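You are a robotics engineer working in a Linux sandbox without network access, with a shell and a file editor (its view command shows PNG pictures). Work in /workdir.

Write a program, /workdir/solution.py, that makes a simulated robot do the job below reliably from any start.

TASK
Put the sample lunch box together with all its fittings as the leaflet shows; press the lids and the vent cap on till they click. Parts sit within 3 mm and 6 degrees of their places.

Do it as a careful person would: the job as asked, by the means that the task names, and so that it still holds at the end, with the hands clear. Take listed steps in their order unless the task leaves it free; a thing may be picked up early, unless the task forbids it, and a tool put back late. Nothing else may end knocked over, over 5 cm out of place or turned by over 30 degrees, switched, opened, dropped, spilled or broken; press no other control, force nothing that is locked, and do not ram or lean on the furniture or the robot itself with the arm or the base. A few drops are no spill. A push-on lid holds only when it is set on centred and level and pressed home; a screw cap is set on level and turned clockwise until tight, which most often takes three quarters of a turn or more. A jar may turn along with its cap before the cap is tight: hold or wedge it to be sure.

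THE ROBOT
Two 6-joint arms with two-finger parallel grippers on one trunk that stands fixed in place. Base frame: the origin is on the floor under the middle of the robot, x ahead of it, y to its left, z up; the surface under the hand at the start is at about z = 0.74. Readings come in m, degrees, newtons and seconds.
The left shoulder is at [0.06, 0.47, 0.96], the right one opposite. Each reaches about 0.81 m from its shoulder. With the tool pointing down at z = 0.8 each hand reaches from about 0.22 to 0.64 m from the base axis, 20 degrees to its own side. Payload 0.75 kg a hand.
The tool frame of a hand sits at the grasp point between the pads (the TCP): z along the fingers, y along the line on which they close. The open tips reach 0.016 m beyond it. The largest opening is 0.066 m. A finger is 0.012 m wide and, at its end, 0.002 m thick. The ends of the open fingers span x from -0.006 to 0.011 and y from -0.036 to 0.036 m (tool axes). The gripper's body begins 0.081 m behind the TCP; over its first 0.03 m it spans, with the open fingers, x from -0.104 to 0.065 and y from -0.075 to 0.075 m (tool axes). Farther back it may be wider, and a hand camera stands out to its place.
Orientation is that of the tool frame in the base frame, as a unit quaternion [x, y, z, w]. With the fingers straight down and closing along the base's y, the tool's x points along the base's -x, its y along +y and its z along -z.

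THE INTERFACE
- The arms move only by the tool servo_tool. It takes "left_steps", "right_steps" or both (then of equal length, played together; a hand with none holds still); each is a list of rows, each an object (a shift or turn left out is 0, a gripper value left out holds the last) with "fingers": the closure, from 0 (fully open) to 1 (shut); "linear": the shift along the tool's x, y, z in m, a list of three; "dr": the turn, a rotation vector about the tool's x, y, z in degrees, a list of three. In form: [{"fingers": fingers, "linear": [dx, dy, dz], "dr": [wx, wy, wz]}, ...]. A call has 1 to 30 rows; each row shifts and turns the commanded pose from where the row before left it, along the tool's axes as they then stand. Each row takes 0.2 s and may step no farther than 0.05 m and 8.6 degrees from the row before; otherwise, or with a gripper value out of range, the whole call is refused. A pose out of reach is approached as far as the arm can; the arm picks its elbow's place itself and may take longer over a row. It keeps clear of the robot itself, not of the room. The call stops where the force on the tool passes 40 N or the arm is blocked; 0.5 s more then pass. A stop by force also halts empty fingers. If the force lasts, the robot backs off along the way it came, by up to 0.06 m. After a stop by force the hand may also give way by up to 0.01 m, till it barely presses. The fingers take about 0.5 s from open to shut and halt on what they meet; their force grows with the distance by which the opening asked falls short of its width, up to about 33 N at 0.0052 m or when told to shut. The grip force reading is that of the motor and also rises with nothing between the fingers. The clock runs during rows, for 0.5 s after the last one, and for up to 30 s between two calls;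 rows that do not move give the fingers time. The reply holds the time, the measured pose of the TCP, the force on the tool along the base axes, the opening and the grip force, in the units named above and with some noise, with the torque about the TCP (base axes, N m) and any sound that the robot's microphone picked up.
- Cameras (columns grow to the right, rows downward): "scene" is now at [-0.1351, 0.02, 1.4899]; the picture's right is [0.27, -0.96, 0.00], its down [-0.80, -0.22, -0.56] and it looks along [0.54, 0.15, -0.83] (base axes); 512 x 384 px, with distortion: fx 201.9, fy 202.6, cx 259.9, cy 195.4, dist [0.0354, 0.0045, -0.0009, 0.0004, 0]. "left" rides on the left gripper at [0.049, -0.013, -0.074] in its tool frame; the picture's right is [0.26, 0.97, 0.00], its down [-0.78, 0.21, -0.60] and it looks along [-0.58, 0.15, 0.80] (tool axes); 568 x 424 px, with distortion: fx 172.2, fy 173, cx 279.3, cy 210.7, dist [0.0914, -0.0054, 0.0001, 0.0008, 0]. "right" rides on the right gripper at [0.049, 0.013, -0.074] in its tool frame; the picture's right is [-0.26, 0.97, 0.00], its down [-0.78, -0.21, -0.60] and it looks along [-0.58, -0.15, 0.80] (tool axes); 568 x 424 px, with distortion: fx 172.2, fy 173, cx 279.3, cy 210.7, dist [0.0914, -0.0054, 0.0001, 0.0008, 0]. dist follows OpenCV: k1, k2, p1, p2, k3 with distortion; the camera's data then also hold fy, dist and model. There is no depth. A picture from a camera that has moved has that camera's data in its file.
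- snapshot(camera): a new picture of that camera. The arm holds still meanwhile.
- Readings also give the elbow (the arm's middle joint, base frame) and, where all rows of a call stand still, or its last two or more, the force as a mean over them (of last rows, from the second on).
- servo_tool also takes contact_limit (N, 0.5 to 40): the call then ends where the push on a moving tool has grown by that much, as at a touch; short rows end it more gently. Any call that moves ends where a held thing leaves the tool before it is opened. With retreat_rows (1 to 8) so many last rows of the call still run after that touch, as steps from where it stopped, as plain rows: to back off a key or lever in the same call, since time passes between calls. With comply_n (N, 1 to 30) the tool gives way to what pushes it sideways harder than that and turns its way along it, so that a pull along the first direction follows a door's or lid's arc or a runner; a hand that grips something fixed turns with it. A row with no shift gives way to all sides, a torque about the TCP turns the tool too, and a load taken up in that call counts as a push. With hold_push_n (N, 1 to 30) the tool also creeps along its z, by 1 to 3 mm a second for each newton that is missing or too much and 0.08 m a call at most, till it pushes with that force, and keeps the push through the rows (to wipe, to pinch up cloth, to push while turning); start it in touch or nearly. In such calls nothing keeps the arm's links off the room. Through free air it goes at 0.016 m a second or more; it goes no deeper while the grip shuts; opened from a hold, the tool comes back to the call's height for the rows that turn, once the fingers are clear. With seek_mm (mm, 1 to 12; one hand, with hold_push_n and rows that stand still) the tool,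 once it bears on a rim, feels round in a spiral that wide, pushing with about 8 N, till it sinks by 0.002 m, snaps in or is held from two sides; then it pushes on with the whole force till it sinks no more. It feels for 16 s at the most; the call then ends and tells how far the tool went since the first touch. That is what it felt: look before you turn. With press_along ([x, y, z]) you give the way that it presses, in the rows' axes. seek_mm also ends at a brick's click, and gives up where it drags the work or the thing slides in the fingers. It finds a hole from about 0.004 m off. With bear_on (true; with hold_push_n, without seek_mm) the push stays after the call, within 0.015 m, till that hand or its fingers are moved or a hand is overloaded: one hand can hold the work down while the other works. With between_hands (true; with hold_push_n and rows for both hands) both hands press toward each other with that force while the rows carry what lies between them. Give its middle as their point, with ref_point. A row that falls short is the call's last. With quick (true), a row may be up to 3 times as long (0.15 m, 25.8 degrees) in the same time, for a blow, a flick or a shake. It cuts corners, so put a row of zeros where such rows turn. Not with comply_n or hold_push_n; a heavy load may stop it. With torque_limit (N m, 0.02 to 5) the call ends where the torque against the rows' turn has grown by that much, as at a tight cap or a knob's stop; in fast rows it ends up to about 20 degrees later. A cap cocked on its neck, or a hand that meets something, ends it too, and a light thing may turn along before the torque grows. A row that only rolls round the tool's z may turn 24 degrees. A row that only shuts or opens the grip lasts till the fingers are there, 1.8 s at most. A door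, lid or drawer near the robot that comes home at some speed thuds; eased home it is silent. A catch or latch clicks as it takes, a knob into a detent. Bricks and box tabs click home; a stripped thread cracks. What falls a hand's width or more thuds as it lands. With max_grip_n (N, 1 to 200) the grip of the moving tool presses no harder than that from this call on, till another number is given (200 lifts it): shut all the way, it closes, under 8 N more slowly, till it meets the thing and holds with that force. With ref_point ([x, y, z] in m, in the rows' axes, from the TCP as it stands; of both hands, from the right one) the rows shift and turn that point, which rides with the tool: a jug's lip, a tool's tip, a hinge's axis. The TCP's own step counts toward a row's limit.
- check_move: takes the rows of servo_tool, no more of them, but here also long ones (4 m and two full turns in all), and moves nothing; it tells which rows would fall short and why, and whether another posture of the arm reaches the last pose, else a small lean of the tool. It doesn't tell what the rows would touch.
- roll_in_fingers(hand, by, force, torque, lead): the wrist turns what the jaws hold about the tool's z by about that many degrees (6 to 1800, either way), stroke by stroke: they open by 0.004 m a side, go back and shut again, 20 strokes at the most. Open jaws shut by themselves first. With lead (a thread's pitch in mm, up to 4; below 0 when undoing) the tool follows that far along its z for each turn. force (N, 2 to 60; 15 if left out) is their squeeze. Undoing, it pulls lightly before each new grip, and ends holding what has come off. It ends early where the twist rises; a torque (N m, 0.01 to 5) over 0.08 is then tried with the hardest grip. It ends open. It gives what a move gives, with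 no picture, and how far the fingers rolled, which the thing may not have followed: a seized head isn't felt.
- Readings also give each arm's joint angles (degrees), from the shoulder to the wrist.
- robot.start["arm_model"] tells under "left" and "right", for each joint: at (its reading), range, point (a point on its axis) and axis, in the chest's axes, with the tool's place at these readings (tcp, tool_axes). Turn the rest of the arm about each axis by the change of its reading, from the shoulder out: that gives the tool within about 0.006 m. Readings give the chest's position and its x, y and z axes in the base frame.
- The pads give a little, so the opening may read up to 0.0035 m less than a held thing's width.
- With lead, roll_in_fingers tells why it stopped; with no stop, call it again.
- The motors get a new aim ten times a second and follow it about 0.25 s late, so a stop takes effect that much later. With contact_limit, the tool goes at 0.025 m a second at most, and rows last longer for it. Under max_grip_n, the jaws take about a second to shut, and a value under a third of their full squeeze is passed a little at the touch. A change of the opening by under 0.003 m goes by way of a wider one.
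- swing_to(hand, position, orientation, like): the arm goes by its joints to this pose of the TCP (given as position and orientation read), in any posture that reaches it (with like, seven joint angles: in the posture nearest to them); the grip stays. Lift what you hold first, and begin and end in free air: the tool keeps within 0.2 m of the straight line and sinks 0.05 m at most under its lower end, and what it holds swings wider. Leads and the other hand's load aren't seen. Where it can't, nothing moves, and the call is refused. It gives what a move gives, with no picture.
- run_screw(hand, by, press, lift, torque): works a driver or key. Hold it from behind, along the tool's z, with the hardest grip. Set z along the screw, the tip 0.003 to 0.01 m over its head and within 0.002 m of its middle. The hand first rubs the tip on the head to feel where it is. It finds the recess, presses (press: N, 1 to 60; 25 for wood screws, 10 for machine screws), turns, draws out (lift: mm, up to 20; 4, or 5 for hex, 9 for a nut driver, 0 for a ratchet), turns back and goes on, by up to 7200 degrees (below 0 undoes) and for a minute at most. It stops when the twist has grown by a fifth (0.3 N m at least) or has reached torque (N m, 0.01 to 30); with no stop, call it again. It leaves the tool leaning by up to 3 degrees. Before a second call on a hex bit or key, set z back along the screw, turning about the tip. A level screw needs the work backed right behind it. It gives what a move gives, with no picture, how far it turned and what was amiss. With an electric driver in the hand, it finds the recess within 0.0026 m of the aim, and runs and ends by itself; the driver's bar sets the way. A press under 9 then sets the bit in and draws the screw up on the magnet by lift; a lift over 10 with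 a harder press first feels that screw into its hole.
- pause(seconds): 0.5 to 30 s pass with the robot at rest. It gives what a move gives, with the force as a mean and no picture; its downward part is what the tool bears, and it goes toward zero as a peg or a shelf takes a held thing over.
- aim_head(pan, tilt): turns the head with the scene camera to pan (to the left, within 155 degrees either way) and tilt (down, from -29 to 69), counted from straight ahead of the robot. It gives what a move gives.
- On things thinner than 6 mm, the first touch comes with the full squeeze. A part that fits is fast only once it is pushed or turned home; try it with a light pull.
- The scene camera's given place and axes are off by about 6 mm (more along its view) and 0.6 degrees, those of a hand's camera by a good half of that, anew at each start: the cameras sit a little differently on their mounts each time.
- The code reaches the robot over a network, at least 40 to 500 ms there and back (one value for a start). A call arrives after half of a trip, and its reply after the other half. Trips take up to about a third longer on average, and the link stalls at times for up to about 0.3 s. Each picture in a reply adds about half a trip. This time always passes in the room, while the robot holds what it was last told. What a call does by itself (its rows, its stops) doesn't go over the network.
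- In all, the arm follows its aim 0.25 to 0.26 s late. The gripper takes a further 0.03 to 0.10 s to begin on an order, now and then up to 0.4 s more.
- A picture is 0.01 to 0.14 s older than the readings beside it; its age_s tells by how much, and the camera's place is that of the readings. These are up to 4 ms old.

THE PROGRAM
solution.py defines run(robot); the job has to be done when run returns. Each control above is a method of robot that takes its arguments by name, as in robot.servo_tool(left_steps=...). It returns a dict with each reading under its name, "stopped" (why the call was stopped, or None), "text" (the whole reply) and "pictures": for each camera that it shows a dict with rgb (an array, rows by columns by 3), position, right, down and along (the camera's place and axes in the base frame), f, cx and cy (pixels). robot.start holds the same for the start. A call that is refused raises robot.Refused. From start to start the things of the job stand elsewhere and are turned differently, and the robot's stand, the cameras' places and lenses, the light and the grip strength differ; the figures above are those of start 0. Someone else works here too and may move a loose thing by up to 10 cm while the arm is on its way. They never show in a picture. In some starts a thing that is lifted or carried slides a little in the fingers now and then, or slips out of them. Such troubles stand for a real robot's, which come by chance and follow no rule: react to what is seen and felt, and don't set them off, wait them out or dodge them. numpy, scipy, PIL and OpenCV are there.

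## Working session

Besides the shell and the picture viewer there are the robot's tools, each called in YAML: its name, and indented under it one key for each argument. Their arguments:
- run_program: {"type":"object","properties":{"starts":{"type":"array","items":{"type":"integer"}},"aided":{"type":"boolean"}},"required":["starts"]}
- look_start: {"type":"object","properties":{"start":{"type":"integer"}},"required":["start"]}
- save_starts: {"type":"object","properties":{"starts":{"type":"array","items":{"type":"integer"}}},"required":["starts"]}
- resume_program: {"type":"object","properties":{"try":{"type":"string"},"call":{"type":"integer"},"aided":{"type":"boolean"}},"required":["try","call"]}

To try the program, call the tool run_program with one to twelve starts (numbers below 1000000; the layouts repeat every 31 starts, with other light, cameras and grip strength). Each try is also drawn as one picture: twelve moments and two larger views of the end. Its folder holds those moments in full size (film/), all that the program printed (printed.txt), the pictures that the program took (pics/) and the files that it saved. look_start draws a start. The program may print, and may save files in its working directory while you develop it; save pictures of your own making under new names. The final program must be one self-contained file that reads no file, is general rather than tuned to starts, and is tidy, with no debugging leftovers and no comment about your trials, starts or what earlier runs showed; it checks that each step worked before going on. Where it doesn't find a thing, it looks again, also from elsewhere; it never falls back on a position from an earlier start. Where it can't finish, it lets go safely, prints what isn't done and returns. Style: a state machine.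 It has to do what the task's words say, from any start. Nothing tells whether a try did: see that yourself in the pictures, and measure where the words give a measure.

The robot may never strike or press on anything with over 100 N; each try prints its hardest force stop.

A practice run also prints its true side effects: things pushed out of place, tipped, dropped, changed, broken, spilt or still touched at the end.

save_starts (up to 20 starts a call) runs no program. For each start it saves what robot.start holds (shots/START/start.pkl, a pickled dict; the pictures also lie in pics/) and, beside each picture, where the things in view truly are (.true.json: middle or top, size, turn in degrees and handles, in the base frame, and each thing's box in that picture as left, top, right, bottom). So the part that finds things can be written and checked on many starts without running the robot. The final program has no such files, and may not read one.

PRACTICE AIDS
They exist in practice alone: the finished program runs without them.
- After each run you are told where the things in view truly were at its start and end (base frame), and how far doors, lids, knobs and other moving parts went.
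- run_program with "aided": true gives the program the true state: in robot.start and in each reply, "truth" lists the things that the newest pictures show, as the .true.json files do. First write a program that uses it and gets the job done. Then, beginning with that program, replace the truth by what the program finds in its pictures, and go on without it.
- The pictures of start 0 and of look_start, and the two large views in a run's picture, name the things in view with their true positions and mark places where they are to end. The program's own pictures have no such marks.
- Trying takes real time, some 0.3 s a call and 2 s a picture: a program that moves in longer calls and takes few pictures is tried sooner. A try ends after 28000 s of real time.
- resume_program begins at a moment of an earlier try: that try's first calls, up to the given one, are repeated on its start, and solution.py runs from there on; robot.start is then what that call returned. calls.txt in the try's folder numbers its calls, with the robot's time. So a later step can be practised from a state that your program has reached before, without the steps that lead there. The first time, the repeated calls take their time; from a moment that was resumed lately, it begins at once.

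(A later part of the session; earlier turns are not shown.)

```bash
cd /workdir; cat > tab.py <<'E'
import json,glob,collections
L={}
for s in range(31):
    T={}
    for f in glob.glob(f'shots/{s}/pics/*.true.json'):
        for t in json.load(open(f))['things']:
            T[t['name']]=t
    L[s]=T
names=collections.Counter(n for s in L for n in L[s])
print(names)
for n in names:
    if names[n]<25 or 'numeral' in n or 'yuan' in n: continue
    print(n)
    for s in L:
        if n in L[s]:
            t=L[s][n]; print('  ',s,t['centre'],t['size'],t['yaw'],t['tilt'],t['foot_top_z'],{k:v for k,v in t.items() if k not in('name','centre','size','yaw','tilt','foot_top_z','box')} or '')
E
python3 tab.py | sed 's/0\././g; s/, /,/g'
```

```text
Counter({'sample lunch box': 31,'grooved divider': 31,'short divider': 31,'orange sauce pot': 31,'purple sauce pot': 31,'cutlery rest': 31,'thick spoon': 31,'thick fork': 31,'orange pot lid': 31,'purple pot lid': 31,'lunch box lid': 31,'vent cap': 31,'two numeral': 31,'seven numeral': 31,'yuan sign': 31,'divider holder': 18,'nine numeral': 13})
sample lunch box
   0 [.48,.01,.771] [.19,.126,.062] -9.0 0 [.74,.802] 
   1 [.48,.11,.771] [.19,.126,.062] -9.0 0 [.74,.802] 
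   2 [.472,-.015,.771] [.19,.126,.062] -86.0 0 [.74,.802] 
   3 [.43,.06,.771] [.19,.126,.062] -9.0 0 [.74,.802] 
   4 [.521,.064,.771] [.19,.126,.062] -95.0 0 [.74,.802] 
   5 [.476,-.032,.771] [.19,.126,.062] -9.0 0 [.74,.802] 
   6 [.418,.033,.771] [.19,.126,.062] -88.0 0 [.74,.802] 
   7 [.469,.026,.771] [.19,.126,.062] -89.0 0 [.74,.802] 
   8 [.419,-.008,.771] [.19,.126,.062] -91.0 0 [.74,.802] 
   9 [.463,.067,.771] [.19,.126,.062] -101.0 0 [.74,.802] 
   10 [.43,.01,.771] [.19,.126,.062] -9.0 0 [.74,.802] 
   11 [.424,.125,.771] [.19,.126,.062] -93.0 0 [.74,.802] 
   12 [.469,.002,.771] [.19,.126,.062] -93.0 0 [.74,.802] 
   13 [.48,.06,.771] [.19,.126,.062] -9.0 0 [.74,.802] 
   14 [.48,.01,.771] [.19,.126,.062] -9.0 0 [.74,.802] 
   15 [.41,-.006,.771] [.19,.126,.062] -88.0 0 [.74,.802] 
   16 [.474,.018,.771] [.19,.126,.062] -95.0 0 [.74,.802] 
   17 [.413,.103,.771] [.19,.126,.062] -88.0 0 [.74,.802] 
   18 [.53,.16,.771] [.19,.126,.062] -9.0 0 [.74,.802] 
   19 [.48,.16,.771] [.19,.126,.062] -9.0 0 [.74,.802] 
   20 [.468,.041,.771] [.19,.126,.062] -87.0 0 [.74,.802] 
   21 [.43,.06,.771] [.19,.126,.062] -9.0 0 [.74,.802] 
   22 [.47,.051,.771] [.19,.126,.062] -92.0 0 [.74,.802] 
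   23 [.417,.014,.771] [.19,.126,.062] -88.0 0 [.74,.802] 
   24 [.51,.083,.771] [.19,.126,.062] -96.0 0 [.74,.802] 
   25 [.48,.01,.771] [.19,.126,.062] -9.0 0 [.74,.802] 
   26 [.415,.01,.771] [.19,.126,.062] -91.0 0 [.74,.802] 
   27 [.464,.05,.771] [.19,.126,.062] -9.0 0 [.74,.802] 
   28 [.48,.01,.771] [.19,.126,.062] -9.0 0 [.74,.802] 
   29 [.48,.06,.771] [.19,.126,.062] -9.0 0 [.74,.802] 
   30 [.43,.06,.771] [.19,.126,.062] -9.0 0 [.74,.802] 
grooved divider
   0 [.363,.112,.745] [.119,.009,.035] -169.0 81 [.738,.752] 
   1 [.444,.304,.744] [.119,.009,.035] 44.0 90 [.74,.749] 
   2 [.283,.183,.744] [.119,.009,.035] -91.0 90 [.74,.749] 
   3 [.388,.222,.744] [.119,.009,.035] 171.0 90 [.74,.749] 
   4 [.368,.283,.748] [.119,.009,.035] -89.0 59 [.735,.761] 
   5 [.522,.132,.744] [.119,.009,.035] -38.0 90 [.74,.749] 
   6 [.222,.18,.744] [.119,.009,.035] -83.0 90 [.74,.749] 
   7 [.515,.278,.744] [.119,.009,.035] 98.0 90 [.74,.749] 
   8 [.303,.25,.744] [.119,.009,.035] 96.0 90 [.74,.749] 
   9 [.283,.111,.744] [.119,.009,.035] 87.0 90 [.74,.749] 
   10 [.36,.273,.744] [.119,.009,.035] 147.0 90 [.74,.749] 
   11 [.376,.332,.762] [.119,.009,.035] 88.0 0 [.745,.78] 
   12 [.555,.143,.744] [.119,.009,.035] 5.0 90 [.74,.749] 
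   13 [.335,.291,.744] [.119,.009,.035] -92.0 90 [.74,.749] 
   14 [.64,.242,.744] [.119,.009,.035] -12.0 90 [.74,.749] 
   15 [.401,.169,.744] [.119,.009,.035] 83.0 90 [.74,.749] 
   16 [.518,.264,.744] [.119,.009,.035] -14.0 90 [.74,.749] 
   17 [.226,.086,.744] [.119,.009,.035] -96.0 90 [.74,.749] 
   18 [.563,.454,.744] [.119,.009,.035] 35.0 90 [.74,.749] 
   19 [.393,.354,.762] [.119,.009,.035] 103.0 0 [.745,.78] 
   20 [.449,.29,.744] [.119,.009,.035] 116.0 90 [.74,.749] 
   21 [.236,.211,.744] [.119,.009,.035] -86.0 90 [.74,.749] 
   22 [.297,.266,.757] [.119,.009,.035] 103.0 0 [.74,.775] 
   23 [.388,.222,.762] [.119,.009,.035] 114.0 0 [.745,.78] 
   24 [.329,.264,.744] [.119,.009,.035] 91.0 90 [.74,.749] 
   25 [.366,.198,.762] [.119,.009,.035] 78.0 0 [.745,.78] 
   26 [.424,.23,.757] [.119,.009,.035] 72.0 0 [.74,.775] 
   27 [.482,.283,.744] [.119,.009,.035] -85.0 90 [.74,.749] 
   28 [.426,.286,.744] [.119,.009,.035] -37.0 90 [.74,.749] 
   29 [.275,.26,.744] [.119,.009,.035] 95.0 90 [.74,.749] 
   30 [.323,.227,.762] [.119,.009,.035] 86.0 0 [.745,.78] 
short divider
   0 [.37,.205,.762] [.097,.004,.035] -72.0 0 [.745,.78] 
   1 [.308,.286,.762] [.097,.004,.035] -9.0 0 [.745,.78] 
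   2 [.349,.204,.762] [.097,.004,.035] -97.0 0 [.745,.78] 
   3 [.256,.275,.762] [.097,.004,.035] -89.0 0 [.745,.78] 
   4 [.434,.252,.762] [.097,.004,.035] -61.0 0 [.745,.78] 
   5 [.321,.167,.762] [.097,.004,.035] -99.0 0 [.745,.78] 
   6 [.288,.25,.762] [.097,.004,.035] -9.0 0 [.745,.78] 
   7 [.308,.17,.762] [.097,.004,.035] -86.0 0 [.745,.78] 
   8 [.351,.193,.762] [.097,.004,.035] -9.0 0 [.745,.78] 
   9 [.355,.27,.762] [.097,.004,.035] -9.0 0 [.745,.78] 
   10 [.265,.202,.762] [.097,.004,.035] -9.0 0 [.745,.78] 
   11 [.335,.333,.762] [.097,.004,.035] -92.0 0 [.745,.78] 
   12 [.345,.214,.762] [.097,.004,.035] -75.0 0 [.745,.78] 
   13 [.389,.27,.762] [.097,.004,.035] -88.0 0 [.745,.78] 
   14 [.322,.192,.762] [.097,.004,.035] -97.0 0 [.745,.78] 
   15 [.261,.187,.762] [.097,.004,.035] -89.0 0 [.745,.78] 
   16 [.332,.223,.762] [.097,.004,.035] -88.0 0 [.745,.78] 
   17 [.374,.293,.762] [.097,.004,.035] -9.0 0 [.745,.78] 
   18 [.361,.365,.762] [.097,.004,.035] -85.0 0 [.745,.78] 
   19 [.353,.345,.762] [.097,.004,.035] -77.0 0 [.745,.78] 
   20 [.314,.263,.762] [.097,.004,.035] -87.0 0 [.745,.78] 
   21 [.316,.256,.762] [.097,.004,.035] -83.0 0 [.745,.78] 
   22 [.338,.25,.762] [.097,.004,.035] -9.0 0 [.745,.78] 
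   23 [.35,.205,.762] [.097,.004,.035] -66.0 0 [.745,.78] 
   24 [.393,.271,.762] [.097,.004,.035] -9.0 0 [.745,.78] 
   25 [.325,.207,.762] [.097,.004,.035] -102.0 0 [.745,.78] 
   26 [.273,.214,.762] [.097,.004,.035] -98.0 0 [.745,.78] 
   27 [.331,.267,.762] [.097,.004,.035] -96.0 0 [.745,.78] 
   28 [.321,.186,.762] [.097,.004,.035] -89.0 0 [.745,.78] 
   29 [.346,.258,.762] [.097,.004,.035] -91.0 0 [.745,.78] 
   30 [.281,.23,.762] [.097,.004,.035] -94.0 0 [.745,.78] 
orange sauce pot
   0 [.347,-.156,.754] [.036,.036,.028] 173.0 0 [.74,.768] 
   1 [.371,-.021,.754] [.036,.036,.028] 108.0 0 [.74,.768] 
   2 [.315,-.155,.754] [.036,.036,.028] 72.0 0 [.74,.768] 
   3 [.349,-.088,.754] [.036,.036,.028] -151.0 0 [.74,.768] 
   4 [.418,-.079,.754] [.036,.036,.028] -7.0 0 [.74,.768] 
   5 [.333,-.183,.754] [.036,.036,.028] 81.0 0 [.74,.768] 
   6 [.336,-.143,.754] [.036,.036,.028] -75.0 0 [.74,.768] 
   7 [.342,-.211,.754] [.036,.036,.028] -143.0 0 [.74,.768] 
   8 [.272,-.102,.754] [.036,.036,.028] 156.0 0 [.74,.768] 
   9 [.525,-.081,.754] [.036,.036,.028] 92.0 0 [.74,.768] 
   10 [.327,-.227,.754] [.036,.036,.028] 76.0 0 [.74,.768] 
   11 [.414,-.094,.754] [.036,.036,.028] -159.0 0 [.74,.768] 
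   12 [.541,-.146,.754] [.036,.036,.028] 89.0 0 [.74,.768] 
   13 [.369,-.143,.754] [.036,.036,.028] 136.0 0 [.74,.768] 
   14 [.49,-.212,.754] [.036,.036,.028] 146.0 0 [.74,.768] 
   15 [.296,-.111,.754] [.036,.036,.028] -62.0 0 [.74,.768] 
   16 [.367,-.069,.754] [.036,.036,.028] -94.0 0 [.74,.768] 
   17 [.301,.048,.754] [.036,.036,.028] -4.0 0 [.74,.768] 
   18 [.54,-.074,.754] [.036,.036,.028] 45.0 0 [.74,.768] 
   19 [.456,.029,.754] [.036,.036,.028] 157.0 0 [.74,.768] 
   20 [.671,-.188,.754] [.036,.036,.028] 66.0 0 [.74,.768] 
   21 [.503,-.082,.754] [.036,.036,.028] -103.0 0 [.74,.768] 
   22 [.473,-.105,.754] [.036,.036,.028] -13.0 0 [.74,.768] 
   23 [.311,-.142,.754] [.036,.036,.028] 19.0 0 [.74,.768] 
   24 [.599,-.145,.754] [.036,.036,.028] -119.0 0 [.74,.768] 
   25 [.315,-.117,.754] [.036,.036,.028] -17.0 0 [.74,.768] 
   26 [.347,-.216,.754] [.036,.036,.028] -137.0 0 [.74,.768] 
   27 [.28,-.152,.754] [.036,.036,.028] -89.0 0 [.74,.768] 
   28 [.37,-.186,.754] [.036,.036,.028] .0 0 [.74,.768] 
   29 [.32,-.146,.754] [.036,.036,.028] -167.0 0 [.74,.768] 
   30 [.432,-.1,.754] [.036,.036,.028] -78.0 0 [.74,.768] 
purple sauce pot
   0 [.566,-.194,.754] [.036,.036,.028] 156.0 0 [.74,.768] 
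   1 [.319,-.165,.754] [.036,.036,.028] 63.0 0 [.74,.768] 
   2 [.614,-.159,.754] [.036,.036,.028] 45.0 0 [.74,.768] 
   3 [.425,-.086,.754] [.036,.036,.028] 115.0 0 [.74,.768] 
   4 [.348,-.076,.754] [.036,.036,.028] -2.0 0 [.74,.768] 
   5 [.316,-.323,.754] [.036,.036,.028] 36.0 0 [.74,.768] 
   6 [.501,-.17,.754] [.036,.036,.028] 141.0 0 [.74,.768] 
   7 [.509,-.228,.754] [.036,.036,.028] -121.0 0 [.74,.768] 
   8 [.383,-.173,.754] [.036,.036,.028] -152.0 0 [.74,.768] 
   9 [.301,-.119,.754] [.036,.036,.028] 89.0 0 [.74,.768] 
   10 [.567,-.146,.754] [.036,.036,.028] 19.0 0 [.74,.768] 
   11 [.353,-.022,.754] [.036,.036,.028] 41.0 0 [.74,.768] 
   12 [.339,-.211,.754] [.036,.036,.028] -165.0 0 [.74,.768] 
   13 [.677,-.105,.754] [.036,.036,.028] 107.0 0 [.74,.768] 
   14 [.318,-.219,.754] [.036,.036,.028] -18.0 0 [.74,.768] 
   15 [.305,-.199,.754] [.036,.036,.028] -138.0 0 [.74,.768] 
   16 [.323,-.246,.754] [.036,.036,.028] -9.0 0 [.74,.768] 
   17 [.304,-.073,.754] [.036,.036,.028] -57.0 0 [.74,.768] 
   18 [.452,-.085,.754] [.036,.036,.028] -133.0 0 [.74,.768] 
   19 [.37,-.042,.754] [.036,.036,.028] -15.0 0 [.74,.768] 
   20 [.421,-.19,.754] [.036,.036,.028] 48.0 0 [.74,.768] 
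   21 [.328,-.075,.754] [.036,.036,.028] 163.0 0 [.74,.768] 
   22 [.368,-.182,.754] [.036,.036,.028] 67.0 0 [.74,.768] 
   23 [.555,-.23,.754] [.036,.036,.028] 73.0 0 [.74,.768] 
   24 [.508,-.088,.754] [.036,.036,.028] -42.0 0 [.74,.768] 
   25 [.355,-.223,.754] [.036,.036,.028] -31.0 0 [.74,.768] 
   26 [.505,-.202,.754] [.036,.036,.028] 18.0 0 [.74,.768] 
   27 [.343,-.08,.754] [.036,.036,.028] 166.0 0 [.74,.768] 
   28 [.492,-.198,.754] [.036,.036,.028] 157.0 0 [.74,.768] 
   29 [.572,-.152,.754] [.036,.036,.028] 6.0 0 [.74,.768] 
   30 [.288,-.153,.754] [.036,.036,.028] 21.0 0 [.74,.768] 
cutlery rest
   0 [.593,.224,.744] [.182,.056,.009] 9.0 0 [.74,.749] 
   1 [.612,.315,.744] [.182,.056,.009] 127.0 0 [.74,.749] 
   2 [.483,.251,.744] [.182,.056,.009] -97.0 0 [.74,.749] 
   3 [.565,.29,.744] [.182,.056,.009] 95.0 0 [.74,.749] 
   4 [.637,.321,.744] [.182,.056,.009] -64.0 0 [.74,.749] 
   5 [.6,.243,.744] [.182,.056,.009] 174.0 0 [.74,.749] 
   6 [.526,.29,.744] [.182,.056,.009] 122.0 0 [.74,.749] 
   7 [.615,.255,.744] [.182,.056,.009] -81.0 0 [.74,.749] 
   8 [.565,.231,.744] [.182,.056,.009] 174.0 0 [.74,.749] 
   9 [.558,.281,.744] [.182,.056,.009] 158.0 0 [.74,.749] 
   10 [.539,.248,.744] [.182,.056,.009] -78.0 0 [.74,.749] 
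   11 [.527,.333,.744] [.182,.056,.009] 146.0 0 [.74,.749] 
   12 [.537,.292,.744] [.182,.056,.009] 58.0 0 [.74,.749] 
   13 [.619,.266,.744] [.182,.056,.009] 138.0 0 [.74,.749] 
   14 [.501,.28,.744] [.182,.056,.009] -65.0 0 [.74,.749] 
   15 [.545,.162,.744] [.182,.056,.009] 2.0 0 [.74,.749] 
   16 [.532,.186,.744] [.182,.056,.009] -2.0 0 [.74,.749] 
   17 [.53,.324,.744] [.182,.056,.009] -95.0 0 [.74,.749] 
   18 [.569,.357,.744] [.182,.056,.009] -18.0 0 [.74,.749] 
   19 [.504,.38,.744] [.182,.056,.009] -109.0 0 [.74,.749] 
   20 [.596,.284,.744] [.182,.056,.009] -37.0 0 [.74,.749] 
   21 [.547,.274,.744] [.182,.056,.009] -152.0 0 [.74,.749] 
   22 [.524,.332,.744] [.182,.056,.009] -31.0 0 [.74,.749] 
   23 [.507,.218,.744] [.182,.056,.009] 87.0 0 [.74,.749] 
   24 [.637,.322,.744] [.182,.056,.009] 69.0 0 [.74,.749] 
   25 [.55,.268,.744] [.182,.056,.009] 43.0 0 [.74,.749] 
   26 [.564,.245,.744] [.182,.056,.009] 33.0 0 [.74,.749] 
   27 [.614,.299,.744] [.182,.056,.009] 128.0 0 [.74,.749] 
   28 [.608,.214,.744] [.182,.056,.009] 31.0 0 [.74,.749] 
   29 [.55,.277,.744] [.182,.056,.009] -14.0 0 [.74,.749] 
   30 [.489,.273,.744] [.182,.056,.009] 16.0 0 [.74,.749] 
thick spoon
   0 [.303,-.044,.746] [.139,.022,.013] -94.0 0 [.74,.753] 
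   1 [.335,.124,.746] [.139,.022,.013] 9.0 0 [.74,.753] 
   2 [.432,-.175,.746] [.139,.022,.013] -153.0 0 [.74,.753] 
   3 [.406,-.171,.746] [.139,.022,.013] -13.0 0 [.74,.753] 
   4 [.363,.071,.746] [.139,.022,.013] -81.0 0 [.74,.753] 
   5 [.332,-.018,.746] [.139,.022,.013] -9.0 0 [.74,.753] 
   6 [.273,.06,.746] [.139,.022,.013] -9.0 0 [.74,.753] 
   7 [.303,-.014,.746] [.139,.022,.013] 114.0 0 [.74,.753] 
   8 [.251,.049,.746] [.139,.022,.013] -87.0 0 [.74,.753] 
   9 [.355,.019,.746] [.139,.022,.013] -89.0 0 [.74,.753] 
   10 [.249,-.016,.746] [.139,.022,.013] -89.0 0 [.74,.753] 
   11 [.257,.097,.746] [.139,.022,.013] -84.0 0 [.74,.753] 
   12 [.306,.05,.746] [.139,.022,.013] -97.0 0 [.74,.753] 
   13 [.332,.04,.746] [.139,.022,.013] -9.0 0 [.74,.753] 
   14 [.316,.028,.746] [.139,.022,.013] -84.0 0 [.74,.753] 
   15 [.445,-.193,.746] [.139,.022,.013] -1.0 0 [.74,.753] 
   16 [.299,.006,.746] [.139,.022,.013] -89.0 0 [.74,.753] 
   17 [.294,.158,.746] [.139,.022,.013] -107.0 0 [.74,.753] 
   18 [.356,.175,.746] [.139,.022,.013] -98.0 0 [.74,.753] 
   19 [.334,.18,.746] [.139,.022,.013] -91.0 0 [.74,.753] 
   20 [.301,.019,.746] [.139,.022,.013] -114.0 0 [.74,.753] 
   21 [.252,.048,.746] [.139,.022,.013] -85.0 0 [.74,.753] 
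   22 [.301,.025,.746] [.139,.022,.013] -96.0 0 [.74,.753] 
   23 [.267,-.005,.746] [.139,.022,.013] 127.0 0 [.74,.753] 
   24 [.4,.109,.746] [.139,.022,.013] -89.0 0 [.74,.753] 
   25 [.313,.015,.746] [.139,.022,.013] -103.0 0 [.74,.753] 
   26 [.523,.138,.746] [.139,.022,.013] -4.0 0 [.74,.753] 
   27 [.309,.101,.746] [.139,.022,.013] -89.0 0 [.74,.753] 
   28 [.309,-.014,.746] [.139,.022,.013] -89.0 0 [.74,.753] 
   29 [.311,.017,.746] [.139,.022,.013] -104.0 0 [.74,.753] 
   30 [.262,.032,.746] [.139,.022,.013] -86.0 0 [.74,.753] 
thick fork
   0 [.366,.025,.746] [.14,.021,.013] -93.0 0 [.74,.753] 
   1 [.572,-.125,.746] [.14,.021,.013] 25.0 0 [.74,.753] 
   2 [.374,.011,.746] [.14,.021,.013] -9.0 0 [.74,.753] 
   3 [.304,.073,.746] [.14,.021,.013] -109.0 0 [.74,.753] 
   4 [.417,.038,.746] [.14,.021,.013] -93.0 0 [.74,.753] 
   5 [.378,-.059,.746] [.14,.021,.013] -96.0 0 [.74,.753] 
   6 [.315,-.03,.746] [.14,.021,.013] -86.0 0 [.74,.753] 
   7 [.373,.01,.746] [.14,.021,.013] -9.0 0 [.74,.753] 
   8 [.319,.01,.746] [.14,.021,.013] -9.0 0 [.74,.753] 
   9 [.297,.362,.746] [.14,.021,.013] 93.0 0 [.74,.753] 
   10 [.315,-.006,.746] [.14,.021,.013] -88.0 0 [.74,.753] 
   11 [.323,.164,.746] [.14,.021,.013] -86.0 0 [.74,.753] 
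   12 [.363,.005,.746] [.14,.021,.013] -9.0 0 [.74,.753] 
   13 [.374,.068,.746] [.14,.021,.013] -87.0 0 [.74,.753] 
   14 [.374,.02,.746] [.14,.021,.013] -79.0 0 [.74,.753] 
   15 [.459,.28,.746] [.14,.021,.013] 156.0 0 [.74,.753] 
   16 [.369,.056,.746] [.14,.021,.013] -89.0 0 [.74,.753] 
   17 [.559,-.123,.746] [.14,.021,.013] -5.0 0 [.74,.753] 
   18 [.43,.176,.746] [.14,.021,.013] -9.0 0 [.74,.753] 
   19 [.387,.181,.746] [.14,.021,.013] -93.0 0 [.74,.753] 
   20 [.373,.06,.746] [.14,.021,.013] -9.0 0 [.74,.753] 
   21 [.321,.087,.746] [.14,.021,.013] -88.0 0 [.74,.753] 
   22 [.376,.07,.746] [.14,.021,.013] -9.0 0 [.74,.753] 
   23 [.481,-.195,.746] [.14,.021,.013] -82.0 0 [.74,.753] 
   24 [.381,-.176,.746] [.14,.021,.013] -93.0 0 [.74,.753] 
   25 [.377,.005,.746] [.14,.021,.013] -96.0 0 [.74,.753] 
   26 [.303,.001,.746] [.14,.021,.013] -91.0 0 [.74,.753] 
   27 [.366,.07,.746] [.14,.021,.013] -93.0 0 [.74,.753] 
   28 [.377,.025,.746] [.14,.021,.013] -8.0 0 [.74,.753] 
   29 [.377,.072,.746] [.14,.021,.013] -89.0 0 [.74,.753] 
   30 [.324,.004,.746] [.14,.021,.013] -77.0 0 [.74,.753] 
orange pot lid
   0 [.411,-.24,.746] [.041,.041,.012] 75.0 0 [.74,.751] 
   1 [.407,-.09,.746] [.041,.041,.012] -29.0 0 [.74,.751] 
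   2 [.315,.071,.746] [.041,.041,.012] 3.0 0 [.74,.751] 
   3 [.268,-.192,.746] [.041,.041,.012] 141.0 0 [.74,.751] 
   4 [.598,-.124,.746] [.041,.041,.012] -133.0 0 [.74,.751] 
   5 [.51,-.188,.746] [.041,.041,.012] -165.0 0 [.74,.751] 
   6 [.536,-.072,.746] [.041,.041,.012] 2.0 0 [.74,.751] 
   7 [.425,-.15,.746] [.041,.041,.012] 67.0 0 [.74,.751] 
   8 [.265,-.176,.746] [.041,.041,.012] -131.0 0 [.74,.751] 
   9 [.434,-.078,.746] [.041,.041,.012] 171.0 0 [.74,.751] 
   10 [.32,-.149,.746] [.041,.041,.012] 73.0 0 [.74,.751] 
   11 [.484,-.065,.746] [.041,.041,.012] -11.0 0 [.74,.751] 
   12 [.63,-.229,.746] [.041,.041,.012] 109.0 0 [.74,.751] 
   13 [.46,-.153,.746] [.041,.041,.012] -52.0 0 [.74,.751] 
   14 [.569,-.176,.746] [.041,.041,.012] -173.0 0 [.74,.751] 
   15 [.292,-.039,.746] [.041,.041,.012] 159.0 0 [.74,.751] 
   16 [.616,-.185,.746] [.041,.041,.012] 61.0 0 [.74,.751] 
   17 [.597,-.062,.746] [.041,.041,.012] 4.0 0 [.74,.751] 
   18 [.492,.017,.746] [.041,.041,.012] 64.0 0 [.74,.751] 
   19 [.62,-.112,.746] [.041,.041,.012] -57.0 0 [.74,.751] 
   20 [.456,-.11,.746] [.041,.041,.012] 57.0 0 [.74,.751] 
   21 [.469,-.183,.746] [.041,.041,.012] -172.0 0 [.74,.751] 
   22 [.605,-.139,.746] [.041,.041,.012] -94.0 0 [.74,.751] 
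   23 [.378,-.175,.746] [.041,.041,.012] -147.0 0 [.74,.751] 
   24 [.444,-.173,.746] [.041,.041,.012] -105.0 0 [.74,.751] 
   25 [.504,-.152,.746] [.041,.041,.012] -31.0 0 [.74,.751] 
   26 [.383,-.132,.746] [.041,.041,.012] 105.0 0 [.74,.751] 
   27 [.429,-.136,.746] [.041,.041,.012] -4.0 0 [.74,.751] 
   28 [.295,-.155,.746] [.041,.041,.012] 13.0 0 [.74,.751] 
   29 [.532,-.082,.746] [.041,.041,.012] -72.0 0 [.74,.751] 
   30 [.532,-.172,.746] [.041,.041,.012] 151.0 0 [.74,.751] 
purple pot lid
   0 [.42,-.149,.746] [.041,.041,.012] 71.0 0 [.74,.751] 
   1 [.538,-.032,.746] [.041,.041,.012] 105.0 0 [.74,.751] 
   2 [.291,-.237,.746] [.041,.041,.012] 159.0 0 [.74,.751] 
   3 [.542,-.082,.746] [.041,.041,.012] -23.0 0 [.74,.751] 
   4 [.419,-.193,.746] [.041,.041,.012] 8.0 0 [.74,.751] 
   5 [.413,-.185,.746] [.041,.041,.012] -7.0 0 [.74,.751] 
   6 [.249,-.062,.746] [.041,.041,.012] 6.0 0 [.74,.751] 
   7 [.563,-.143,.746] [.041,.041,.012] -152.0 0 [.74,.751] 
   8 [.537,-.2,.746] [.041,.041,.012] 63.0 0 [.74,.751] 
   9 [.618,-.116,.746] [.041,.041,.012] 105.0 0 [.74,.751] 
   10 [.574,-.258,.746] [.041,.041,.012] -53.0 0 [.74,.751] 
   11 [.555,-.028,.746] [.041,.041,.012] -134.0 0 [.74,.751] 
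   12 [.321,-.116,.746] [.041,.041,.012] -131.0 0 [.74,.751] 
   13 [.593,-.094,.746] [.041,.041,.012] -21.0 0 [.74,.751] 
   14 [.402,-.164,.746] [.041,.041,.012] -97.0 0 [.74,.751] 
   15 [.561,-.197,.746] [.041,.041,.012] -134.0 0 [.74,.751] 
   16 [.438,-.157,.746] [.041,.041,.012] -76.0 0 [.74,.751] 
   17 [.384,-.082,.746] [.041,.041,.012] -16.0 0 [.74,.751] 
   18 [.618,-.06,.746] [.041,.041,.012] -66.0 0 [.74,.751] 
   19 [.544,-.011,.746] [.041,.041,.012] -174.0 0 [.74,.751] 
   20 [.31,-.199,.746] [.041,.041,.012] 23.0 0 [.74,.751] 
   21 [.612,-.092,.746] [.041,.041,.012] 103.0 0 [.74,.751] 
   22 [.302,-.158,.746] [.041,.041,.012] -5.0 0 [.74,.751] 
   23 [.59,-.149,.746] [.041,.041,.012] 157.0 0 [.74,.751] 
   24 [.685,-.155,.746] [.041,.041,.012] -147.0 0 [.74,.751] 
   25 [.601,-.163,.746] [.041,.041,.012] 49.0 0 [.74,.751] 
   26 [.504,-.142,.746] [.041,.041,.012] 177.0 0 [.74,.751] 
   27 [.531,-.154,.746] [.041,.041,.012] 164.0 0 [.74,.751] 
   28 [.583,-.177,.746] [.041,.041,.012] -29.0 0 [.74,.751] 
   29 [.392,-.105,.746] [.041,.041,.012] -124.0 0 [.74,.751] 
   30 [.455,-.172,.746] [.041,.041,.012] -178.0 0 [.74,.751] 
lunch box lid
   0 [.62,.01,.757] [.197,.133,.035] -9.0 0 [.74,.775] 
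   1 [.62,.11,.757] [.197,.133,.035] -9.0 0 [.74,.775] 
   2 [.62,.01,.757] [.197,.133,.035] -9.0 0 [.74,.775] 
   3 [.57,.06,.757] [.197,.133,.035] -9.0 0 [.74,.775] 
   4 [.67,.06,.757] [.197,.133,.035] -9.0 0 [.74,.775] 
   5 [.638,-.119,.757] [.197,.133,.035] -87.0 0 [.74,.775] 
   6 [.567,.083,.757] [.197,.133,.035] -9.0 0 [.74,.775] 
   7 [.62,.01,.757] [.197,.133,.035] -9.0 0 [.74,.775] 
   8 [.591,-.038,.757] [.197,.133,.035] -91.0 0 [.74,.775] 
   9 [.62,.06,.757] [.197,.133,.035] -9.0 0 [.74,.775] 
   10 [.57,.01,.757] [.197,.133,.035] -9.0 0 [.74,.775] 
   11 [.574,.13,.757] [.197,.133,.035] -89.0 0 [.74,.775] 
   12 [.62,.01,.757] [.197,.133,.035] -9.0 0 [.74,.775] 
   13 [.645,.062,.757] [.197,.133,.035] -9.0 0 [.74,.775] 
   14 [.62,.01,.757] [.197,.133,.035] -9.0 0 [.74,.775] 
   15 [.583,.01,.757] [.197,.133,.035] -91.0 0 [.74,.775] 
   16 [.64,.014,.757] [.197,.133,.035] 83.0 0 [.74,.775] 
   17 [.57,.116,.757] [.197,.133,.035] -89.0 0 [.74,.775] 
   18 [.682,.205,.757] [.197,.133,.035] -91.0 0 [.74,.775] 
   19 [.62,.16,.757] [.197,.133,.035] -9.0 0 [.74,.775] 
   20 [.631,.082,.757] [.197,.133,.035] -95.0 0 [.74,.775] 
   21 [.587,.083,.757] [.197,.133,.035] -89.0 0 [.74,.775] 
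   22 [.62,.06,.757] [.197,.133,.035] -9.0 0 [.74,.775] 
   23 [.573,-.004,.757] [.197,.133,.035] -94.0 0 [.74,.775] 
   24 [.67,.06,.757] [.197,.133,.035] -9.0 0 [.74,.775] 
   25 [.62,.01,.757] [.197,.133,.035] -9.0 0 [.74,.775] 
   26 [.57,.01,.757] [.197,.133,.035] -9.0 0 [.74,.775] 
   27 [.621,.078,.757] [.197,.133,.035] -95.0 0 [.74,.775] 
   28 [.62,.01,.757] [.197,.133,.035] -9.0 0 [.74,.775] 
   29 [.62,.06,.757] [.197,.133,.035] -9.0 0 [.74,.775] 
   30 [.588,-.02,.757] [.197,.133,.035] -94.0 0 [.74,.775] 
vent cap
   0 [.509,-.168,.748] [.02,.02,.016] -142.0 0 [.74,.756] 
   1 [.462,-.026,.748] [.02,.02,.016] -77.0 0 [.74,.756] 
   2 [.32,-.098,.748] [.02,.02,.016] 103.0 0 [.74,.756] 
   3 [.572,-.149,.748] [.02,.02,.016] -131.0 0 [.74,.756] 
   4 [.485,-.086,.748] [.02,.02,.016] 18.0 0 [.74,.756] 
   5 [.368,-.237,.748] [.02,.02,.016] -156.0 0 [.74,.756] 
   6 [.277,-.144,.748] [.02,.02,.016] 74.0 0 [.74,.756] 
   7 [.654,-.135,.748] [.02,.02,.016] 19.0 0 [.74,.756] 
   8 [.246,-.272,.748] [.02,.02,.016] 95.0 0 [.74,.756] 
   9 [.455,-.169,.748] [.02,.02,.016] -124.0 0 [.74,.756] 
   10 [.437,-.146,.748] [.02,.02,.016] -14.0 0 [.74,.756] 
   11 [.484,-.141,.748] [.02,.02,.016] 153.0 0 [.74,.756] 
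   12 [.465,-.161,.748] [.02,.02,.016] -44.0 0 [.74,.756] 
   13 [.351,-.068,.748] [.02,.02,.016] -171.0 0 [.74,.756] 
   14 [.409,-.252,.748] [.02,.02,.016] 44.0 0 [.74,.756] 
   15 [.232,-.216,.748] [.02,.02,.016] 145.0 0 [.74,.756] 
   16 [.35,-.152,.748] [.02,.02,.016] -129.0 0 [.74,.756] 
   17 [.504,-.036,.748] [.02,.02,.016] -24.0 0 [.74,.756] 
   18 [.417,.025,.748] [.02,.02,.016] -2.0 0 [.74,.756] 
   19 [.32,.076,.748] [.02,.02,.016] -137.0 0 [.74,.756] 
   20 [.621,-.129,.748] [.02,.02,.016] -31.0 0 [.74,.756] 
   21 [.596,-.161,.748] [.02,.02,.016] 126.0 0 [.74,.756] 
   22 [.308,-.098,.748] [.02,.02,.016] -65.0 0 [.74,.756] 
   23 [.236,-.168,.748] [.02,.02,.016] -5.0 0 [.74,.756] 
   24 [.454,-.058,.748] [.02,.02,.016] -8.0 0 [.74,.756] 
   25 [.413,-.209,.748] [.02,.02,.016] -137.0 0 [.74,.756] 
   26 [.288,-.172,.748] [.02,.02,.016] -7.0 0 [.74,.756] 
   27 [.521,-.094,.748] [.02,.02,.016] 49.0 0 [.74,.756] 
   28 [.469,-.138,.748] [.02,.02,.016] 172.0 0 [.74,.756] 
   29 [.629,-.099,.748] [.02,.02,.016] 175.0 0 [.74,.756] 
   30 [.375,-.182,.748] [.02,.02,.016] -85.0 0 [.74,.756] 
```

```bash
cd /workdir; cat > up.py <<'E'
import sys,cv2,numpy as np
# up.py in out scale [x0 y0 x1 y1] [r]
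a=sys.argv
im=cv2.imread(a[1]); s=float(a[3])
if len(a)>=8:
    x0,y0,x1,y1=map(int,a[4:8]); im=im[y0:y1,x0:x1]
if a[-1]=='r': im=im[::-1,::-1]
im=cv2.resize(im,None,fx=s,fy=s,interpolation=cv2.INTER_CUBIC)
g=np.percentile(im,99.5); im=np.clip(255*(im/g)**0.8,0,255).astype(np.uint8)
cv2.imwrite(a[2],im)
E
mkdir -p v; ls shots/0/pics; python3 up.py shots/1/pics/000_scene.png v/a.png 5 150 120 370 280; python3 up.py shots/0/pics/000_left.png v/b.png 2.2 r
```

```text
000_left.json
000_left.png
000_left.true.json
000_right.json
000_right.png
000_right.true.json
000_scene.json
000_scene.png
000_scene.true.json
```

View /workdir/v/a.png

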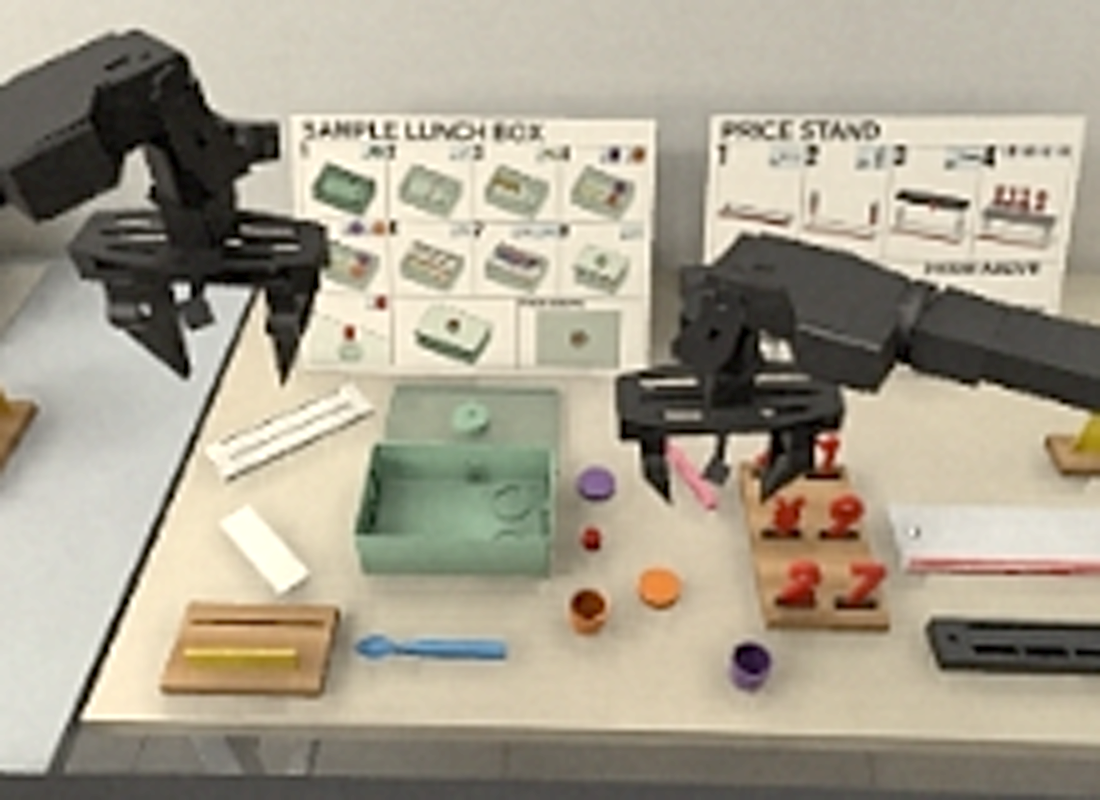

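View /workdir/v/b.png

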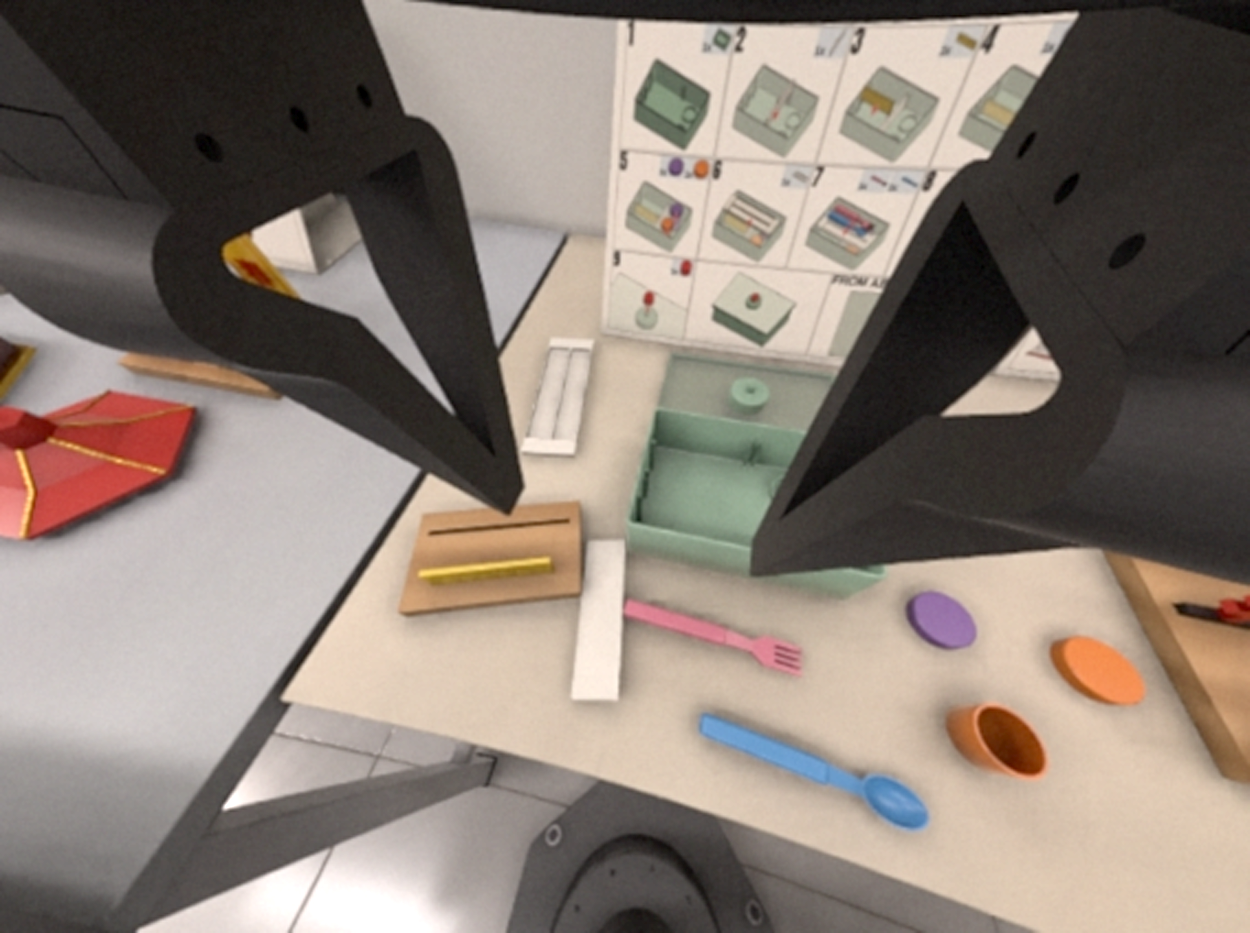

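```bash
cd /workdir; cat > geo.py <<'E'
import numpy as np, cv2, pickle, json
def cam_R(p): 
    R=np.array([p['right'],p['down'],p['along']],float).T
    u,s,v=np.linalg.svd(R); return u@v
def K(p): return np.array([[p['f'],0,p['cx']],[0,p['fy'],p['cy']],[0,0,1.]])
def rays(p,uv):
    n=cv2.undistortPointsIter(np.array(uv,float).reshape(-1,1,2),K(p),np.array(p['dist'],float),None,None,(3,50,1e-9)).reshape(-1,2)
    return np.c_[n,np.ones(len(n))]@cam_R(p).T
def onz(p,uv,z):
    r=rays(p,uv); o=np.array(p['position']); return o+r*((z-o[2])/r[:,2])[:,None]
E
python3 -c "
from geo import *
d=pickle.load(open('shots/1/start.pkl','rb'))['pictures']['scene']
print(onz(d,[[150+310/5,120+370/5],[150+650/5,120+370/5],[150+80/5,120+720/5],[150+1100/5,120+740/5],[150+262/5,120+290/5]],0.74))
for z in (0.95,1.0,1.05): print(onz(d,[[150+290/5,120+116/5],[150+657/5,120+120/5]],z))
"
```

```text
[[ 0.73021313  0.31413719  0.74      ]
 [ 0.73883056 -0.10479292  0.74      ]
 [ 0.27632819  0.41615556  0.74      ]
 [ 0.27752477 -0.4568955   0.74      ]
 [ 0.89006835  0.4127846   0.74      ]]
[[ 0.97686422  0.35410343  0.95      ]
 [ 0.97717592 -0.11208726  0.95      ]]
[[ 0.87879085  0.32258586  1.        ]
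 [ 0.87907466 -0.10189874  1.        ]]
[[ 0.78071747  0.29106829  1.05      ]
 [ 0.7809734  -0.09171022  1.05      ]]
```

```bash
cd /workdir; cat > solution.py <<'E'
import numpy as np
from scipy.spatial.transform import Rotation as Rot
DOWN=np.diag([-1.,1,-1])
def Rz(a): return Rot.from_euler('z',a,degrees=True).as_matrix()
def Ry(a): return Rot.from_euler('y',a,degrees=True).as_matrix()
def run(robot):
    last=[robot.start]
    cmd={h:(np.array(robot.start[h+'_position']),Rot.from_quat(robot.start[h+'_orientation']).as_matrix()) for h in('left','right')}
    def move(h,p,R,still=0):
        p=np.array(p,float)
        p0,R0=cmd[h]
        rv=Rot.from_matrix(R0.T@R).as_rotvec()
        n=int(max(np.linalg.norm(p-p0)/0.04,np.degrees(np.linalg.norm(rv))/8))+1
        rows=[];Rc=R0
        for i in range(n):
            rows.append(dict(linear=list(Rc.T@(p-p0)/n),dr=list(np.degrees(rv)/n)))
            Rc=Rc@Rot.from_rotvec(rv/n).as_matrix()
        rows+=[{'linear':[0,0,0]}]*still
        r=robot.servo_tool(**{h+'_steps':rows})
        cmd[h]=(p,R)
        Rm=Rot.from_quat(r[h+'_orientation']).as_matrix()
        print(h,p,'err',np.round(1000*(np.array(r[h+'_position'])-p),1),np.round(Rot.from_matrix(Rm@R.T).as_rotvec(degrees=True),2),r['stopped'],r[h+'_force'],r[h+'_joint angles'],list(r['pictures']),r['time'])
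        return r
    r=move('left',[0.4,0.2,1.0],DOWN); print(r['text']); print({k:v for k,v in r.items() if k not in('text','pictures')})
    for i in range(3): move('left',[0.4,0.2,1.0],DOWN)
    for z,x in((1.03,0.72),(0.93,0.68)):
      for y in (0.25,0.15,0.05):
        move('left',[x,y,z],Ry(-70)@DOWN)
        r=robot.snapshot(camera='left')
    print(r['text']); print({k:v for k,v in r.items() if k not in('text','pictures')})
    move('left',[0.5,0.11,0.9],DOWN)
    for p,R in (([0.5,0.11,0.86],DOWN),([0.5,0.11,0.82],DOWN),([0.48,0.11,0.82],Rz(90)@DOWN),([0.48,0.11,0.82],DOWN),([0.48,0.11,0.82],Rz(-90)@DOWN),([0.48,0.11,0.82],Rz(-170)@DOWN),([0.5,0.2,0.86],Rz(-45)@DOWN),([0.62,0.31,0.80],Rz(30)@DOWN),([0.45,0.3,0.79],Rz(-45)@DOWN),([0.33,0.28,0.82],DOWN)):
        move('left',p,R); robot.snapshot(camera='left')
    move('left',[0.35,0.35,1.0],DOWN)
    for p,R in (([0.40,-0.03,0.81],DOWN),([0.47,-0.03,0.79],DOWN),([0.55,0.0,0.85],DOWN),([0.62,0.08,0.83],Rz(45)@Ry(-30)@DOWN)):
        move('right',p,R); robot.snapshot(camera='right')
    for z,x in((1.03,0.72),(0.93,0.68)):
      for y in (0.05,-0.05):
        move('right',[x,y,z],Ry(-70)@DOWN)
        r=robot.snapshot(camera='right')
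E
```

```text
(no output)
```

run_program:
  starts: [1]
  aided: true

```text
start 1: the program ran to its end; ended at 59 s after 54 calls; force stops 0; side effects: none; picture: runs/004_start1/film.png
truly, at the start (base frame, m): sample lunch box middle [0.48, 0.11, 0.771], turned -90.0 degrees; grooved divider middle [0.444, 0.304, 0.744], turned 44.0 degrees; short divider middle [0.308, 0.286, 0.762], turned -90.0 degrees; orange sauce pot middle [0.371, -0.021, 0.754], turned 108.0 degrees; purple sauce pot middle [0.319, -0.165, 0.754], turned 63.0 degrees; cutlery rest middle [0.612, 0.315, 0.744], turned 127.0 degrees; thick spoon middle [0.335, 0.124, 0.746], turned 90.0 degrees; thick fork middle [0.572, -0.125, 0.746], turned 25.0 degrees; orange pot lid middle [0.407, -0.09, 0.746], turned -29.0 degrees; purple pot lid middle [0.538, -0.032, 0.746], turned 105.0 degrees; lunch box lid middle [0.62, 0.11, 0.757], turned -90.0 degrees; vent cap middle [0.462, -0.026, 0.748], turned -77.0 degrees; two numeral middle [0.385, -0.217, 0.78], turned -90.0 degrees; yuan sign middle [0.465, -0.217, 0.78], turned -90.0 degrees; seven numeral middle [0.385, -0.273, 0.78], turned -90.0 degrees; nine numeral middle [0.465, -0.273, 0.78], turned -90.0 degrees
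truly, at the end (base frame, m): sample lunch box middle [0.389, 0.201, 0.771], turned 174.0 degrees; grooved divider middle [0.446, 0.31, 0.744], turned 34.0 degrees; short divider middle [0.308, 0.36, 0.762], turned -86.0 degrees; orange sauce pot middle [0.371, -0.021, 0.754], turned 108.0 degrees; purple sauce pot middle [0.319, -0.165, 0.754], turned 63.0 degrees; cutlery rest middle [0.612, 0.315, 0.744], turned 127.0 degrees; thick spoon middle [0.286, 0.278, 0.746], turned 4.0 degrees; thick fork middle [0.572, -0.125, 0.746], turned 25.0 degrees; orange pot lid middle [0.407, -0.09, 0.746], turned -29.0 degrees; purple pot lid middle [0.538, -0.032, 0.746], turned 105.0 degrees; lunch box lid middle [0.623, 0.111, 0.757], turned -89.0 degrees; vent cap middle [0.462, -0.027, 0.748], turned -78.0 degrees; yuan sign middle [0.465, -0.217, 0.78], turned -90.0 degrees; two numeral middle [0.385, -0.217, 0.78], turned -90.0 degrees; four numeral middle [0.545, -0.217, 0.78], turned -90.0 degrees; numeral holder middle [0.465, -0.245, 0.748], turned -90.0 degrees
8.2
left [0.5  0.11 0.82] err [ 1.8 69.3  6.1] [-0.11 -0.34 -0.34] None [0.9, -0.9, 3.3] [33.4, 43.3, 0.0, 68.5, -0.1, 67.8, 33.1] [] 19.4
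left [0.48 0.11 0.82] err [-0.1 71.7 -8.8] [ 0.32  0.97 -0.49] None [7.1, -5.2, -2.8] [34.4, 41.7, 0.0, 74.7, 0.2, 64.6, 123.7] [] 22.7
left [0.48 0.11 0.82] err [-1.6 72.4 -8.2] [0.46 0.92 0.34] None [4.8, -3.4, -3.6] [34.4, 41.4, 0.0, 75.2, 0.2, 64.5, 34.7] [] 26.0
left [0.48 0.11 0.82] err [-2.1 73.  -7.3] [0.57 1.05 0.65] None [2.7, -1.3, -2.0] [34.4, 41.3, 0.0, 75.2, 0.1, 64.7, -55.0] [] 29.3
left [0.48 0.11 0.82] err [-2.3 69.  -6.4] [-0.06  0.68  0.55] None [3.8, -4.1, -2.3] [34.7, 41.2, 0.0, 75.2, 0.4, 64.2, -134.9] [] 32.4
left [0.5  0.2  0.86] err [-0.9 69.9 -7.2] [ 0.1   0.83 -0.65] None [13.4, -6.1, -2.3] [24.4, 33.0, 0.0, 81.9, 0.2, 65.9, -21.4] [] 36.5
left [0.62 0.31 0.8 ] err [-3.3 66.7  0.7] [-0.21  0.77 -0.57] None [-17.4, 2.5, 2.3] [9.3, 54.7, 0.0, 51.6, 0.4, 74.5, 38.5] [] 39.4
left [0.45 0.3  0.79] err [ 0.6 68.7 -4.2] [-0.31  0.75  0.44] None [10.0, -1.7, -4.6] [14.4, 27.9, 0.0, 107.0, 0.6, 45.8, -30.7] [] 42.2
left [0.33 0.28 0.82] err [ 3.3 70.7 -0.2] [-0.23  0.34 -0.46] None [8.4, -1.7, -4.2] [23.3, 8.7, 0.0, 130.9, 0.5, 40.6, 22.5] [] 44.3
left [0.35 0.35 1.  ] err [-0.1 68.4 -8.9] [-0.23  1.03 -0.34] None [0.3, -0.2, -4.8] [9.8, -9.8, 0.0, 114.4, 0.4, 76.5, 9.3] [] 46.2
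right [ 0.4  -0.03  0.81] err [ 1.3 -0.9  4.4] [-0.34  0.23  0.23] None [-9.5, -10.9, 1.8] [52.1, 51.1, 0.0, 56.0, 0.0, 73.3, 51.9] [] 48.2
right [ 0.47 -0.03  0.79] err [ 1.3 -0.9  3.2] [-0.11  0.34 -0.34] None [-10.1, -9.8, 1.7] [46.8, 70.9, 0.0, 20.7, 0.2, 88.6, 47.0] [] 49.5
right [0.55 0.   0.85] err [-78.  -30.1 -55.3] [ 0.    0.23 -0.23] None [-9.9, -9.6, 2.9] [46.8, 71.5, 0.0, 19.4, 0.2, 89.3, 47.0] [] 50.6
right [0.62 0.08 0.83] err [-114.4  -71.9  -45.6] [ -5.52  14.4  -22.59] None [2.7, 4.2, 1.8] [48.1, 71.0, 0.0, 23.7, -3.8, 70.4, 27.4] [] 52.3
right [0.72 0.05 1.03] err [-167.1  -65.6 -184.2] [-7.34 40.03  5.58] None [-0.1, -2.1, 1.8] [49.2, 71.2, 0.0, 15.3, -23.4, 74.7, 42.9] [] 53.9
right [ 0.72 -0.05  1.03] err [-158.3  -60.8 -187.2] [-7.33 40.76  5.16] None [11.8, 11.5, -3.7] [41.8, 47.3, 0.0, 62.7, -25.6, 50.9, 46.3] [] 55.4
right [0.68 0.05 0.93] err [-223.1  -75.7 -130.9] [-7.02 39.56  5.94] None [-3.7, -6.3, 3.3] [56.3, 49.7, 0.0, 67.6, -33.2, 50.0, 66.2] [] 57.1
right [ 0.68 -0.05  0.93] err [-213.1  -77.4 -134.9] [-7.72 40.28  5.31] None [7.4, 9.7, -4.9] [48.3, 38.0, 0.0, 91.6, -39.1, 37.0, 68.3] [] 58.6
```

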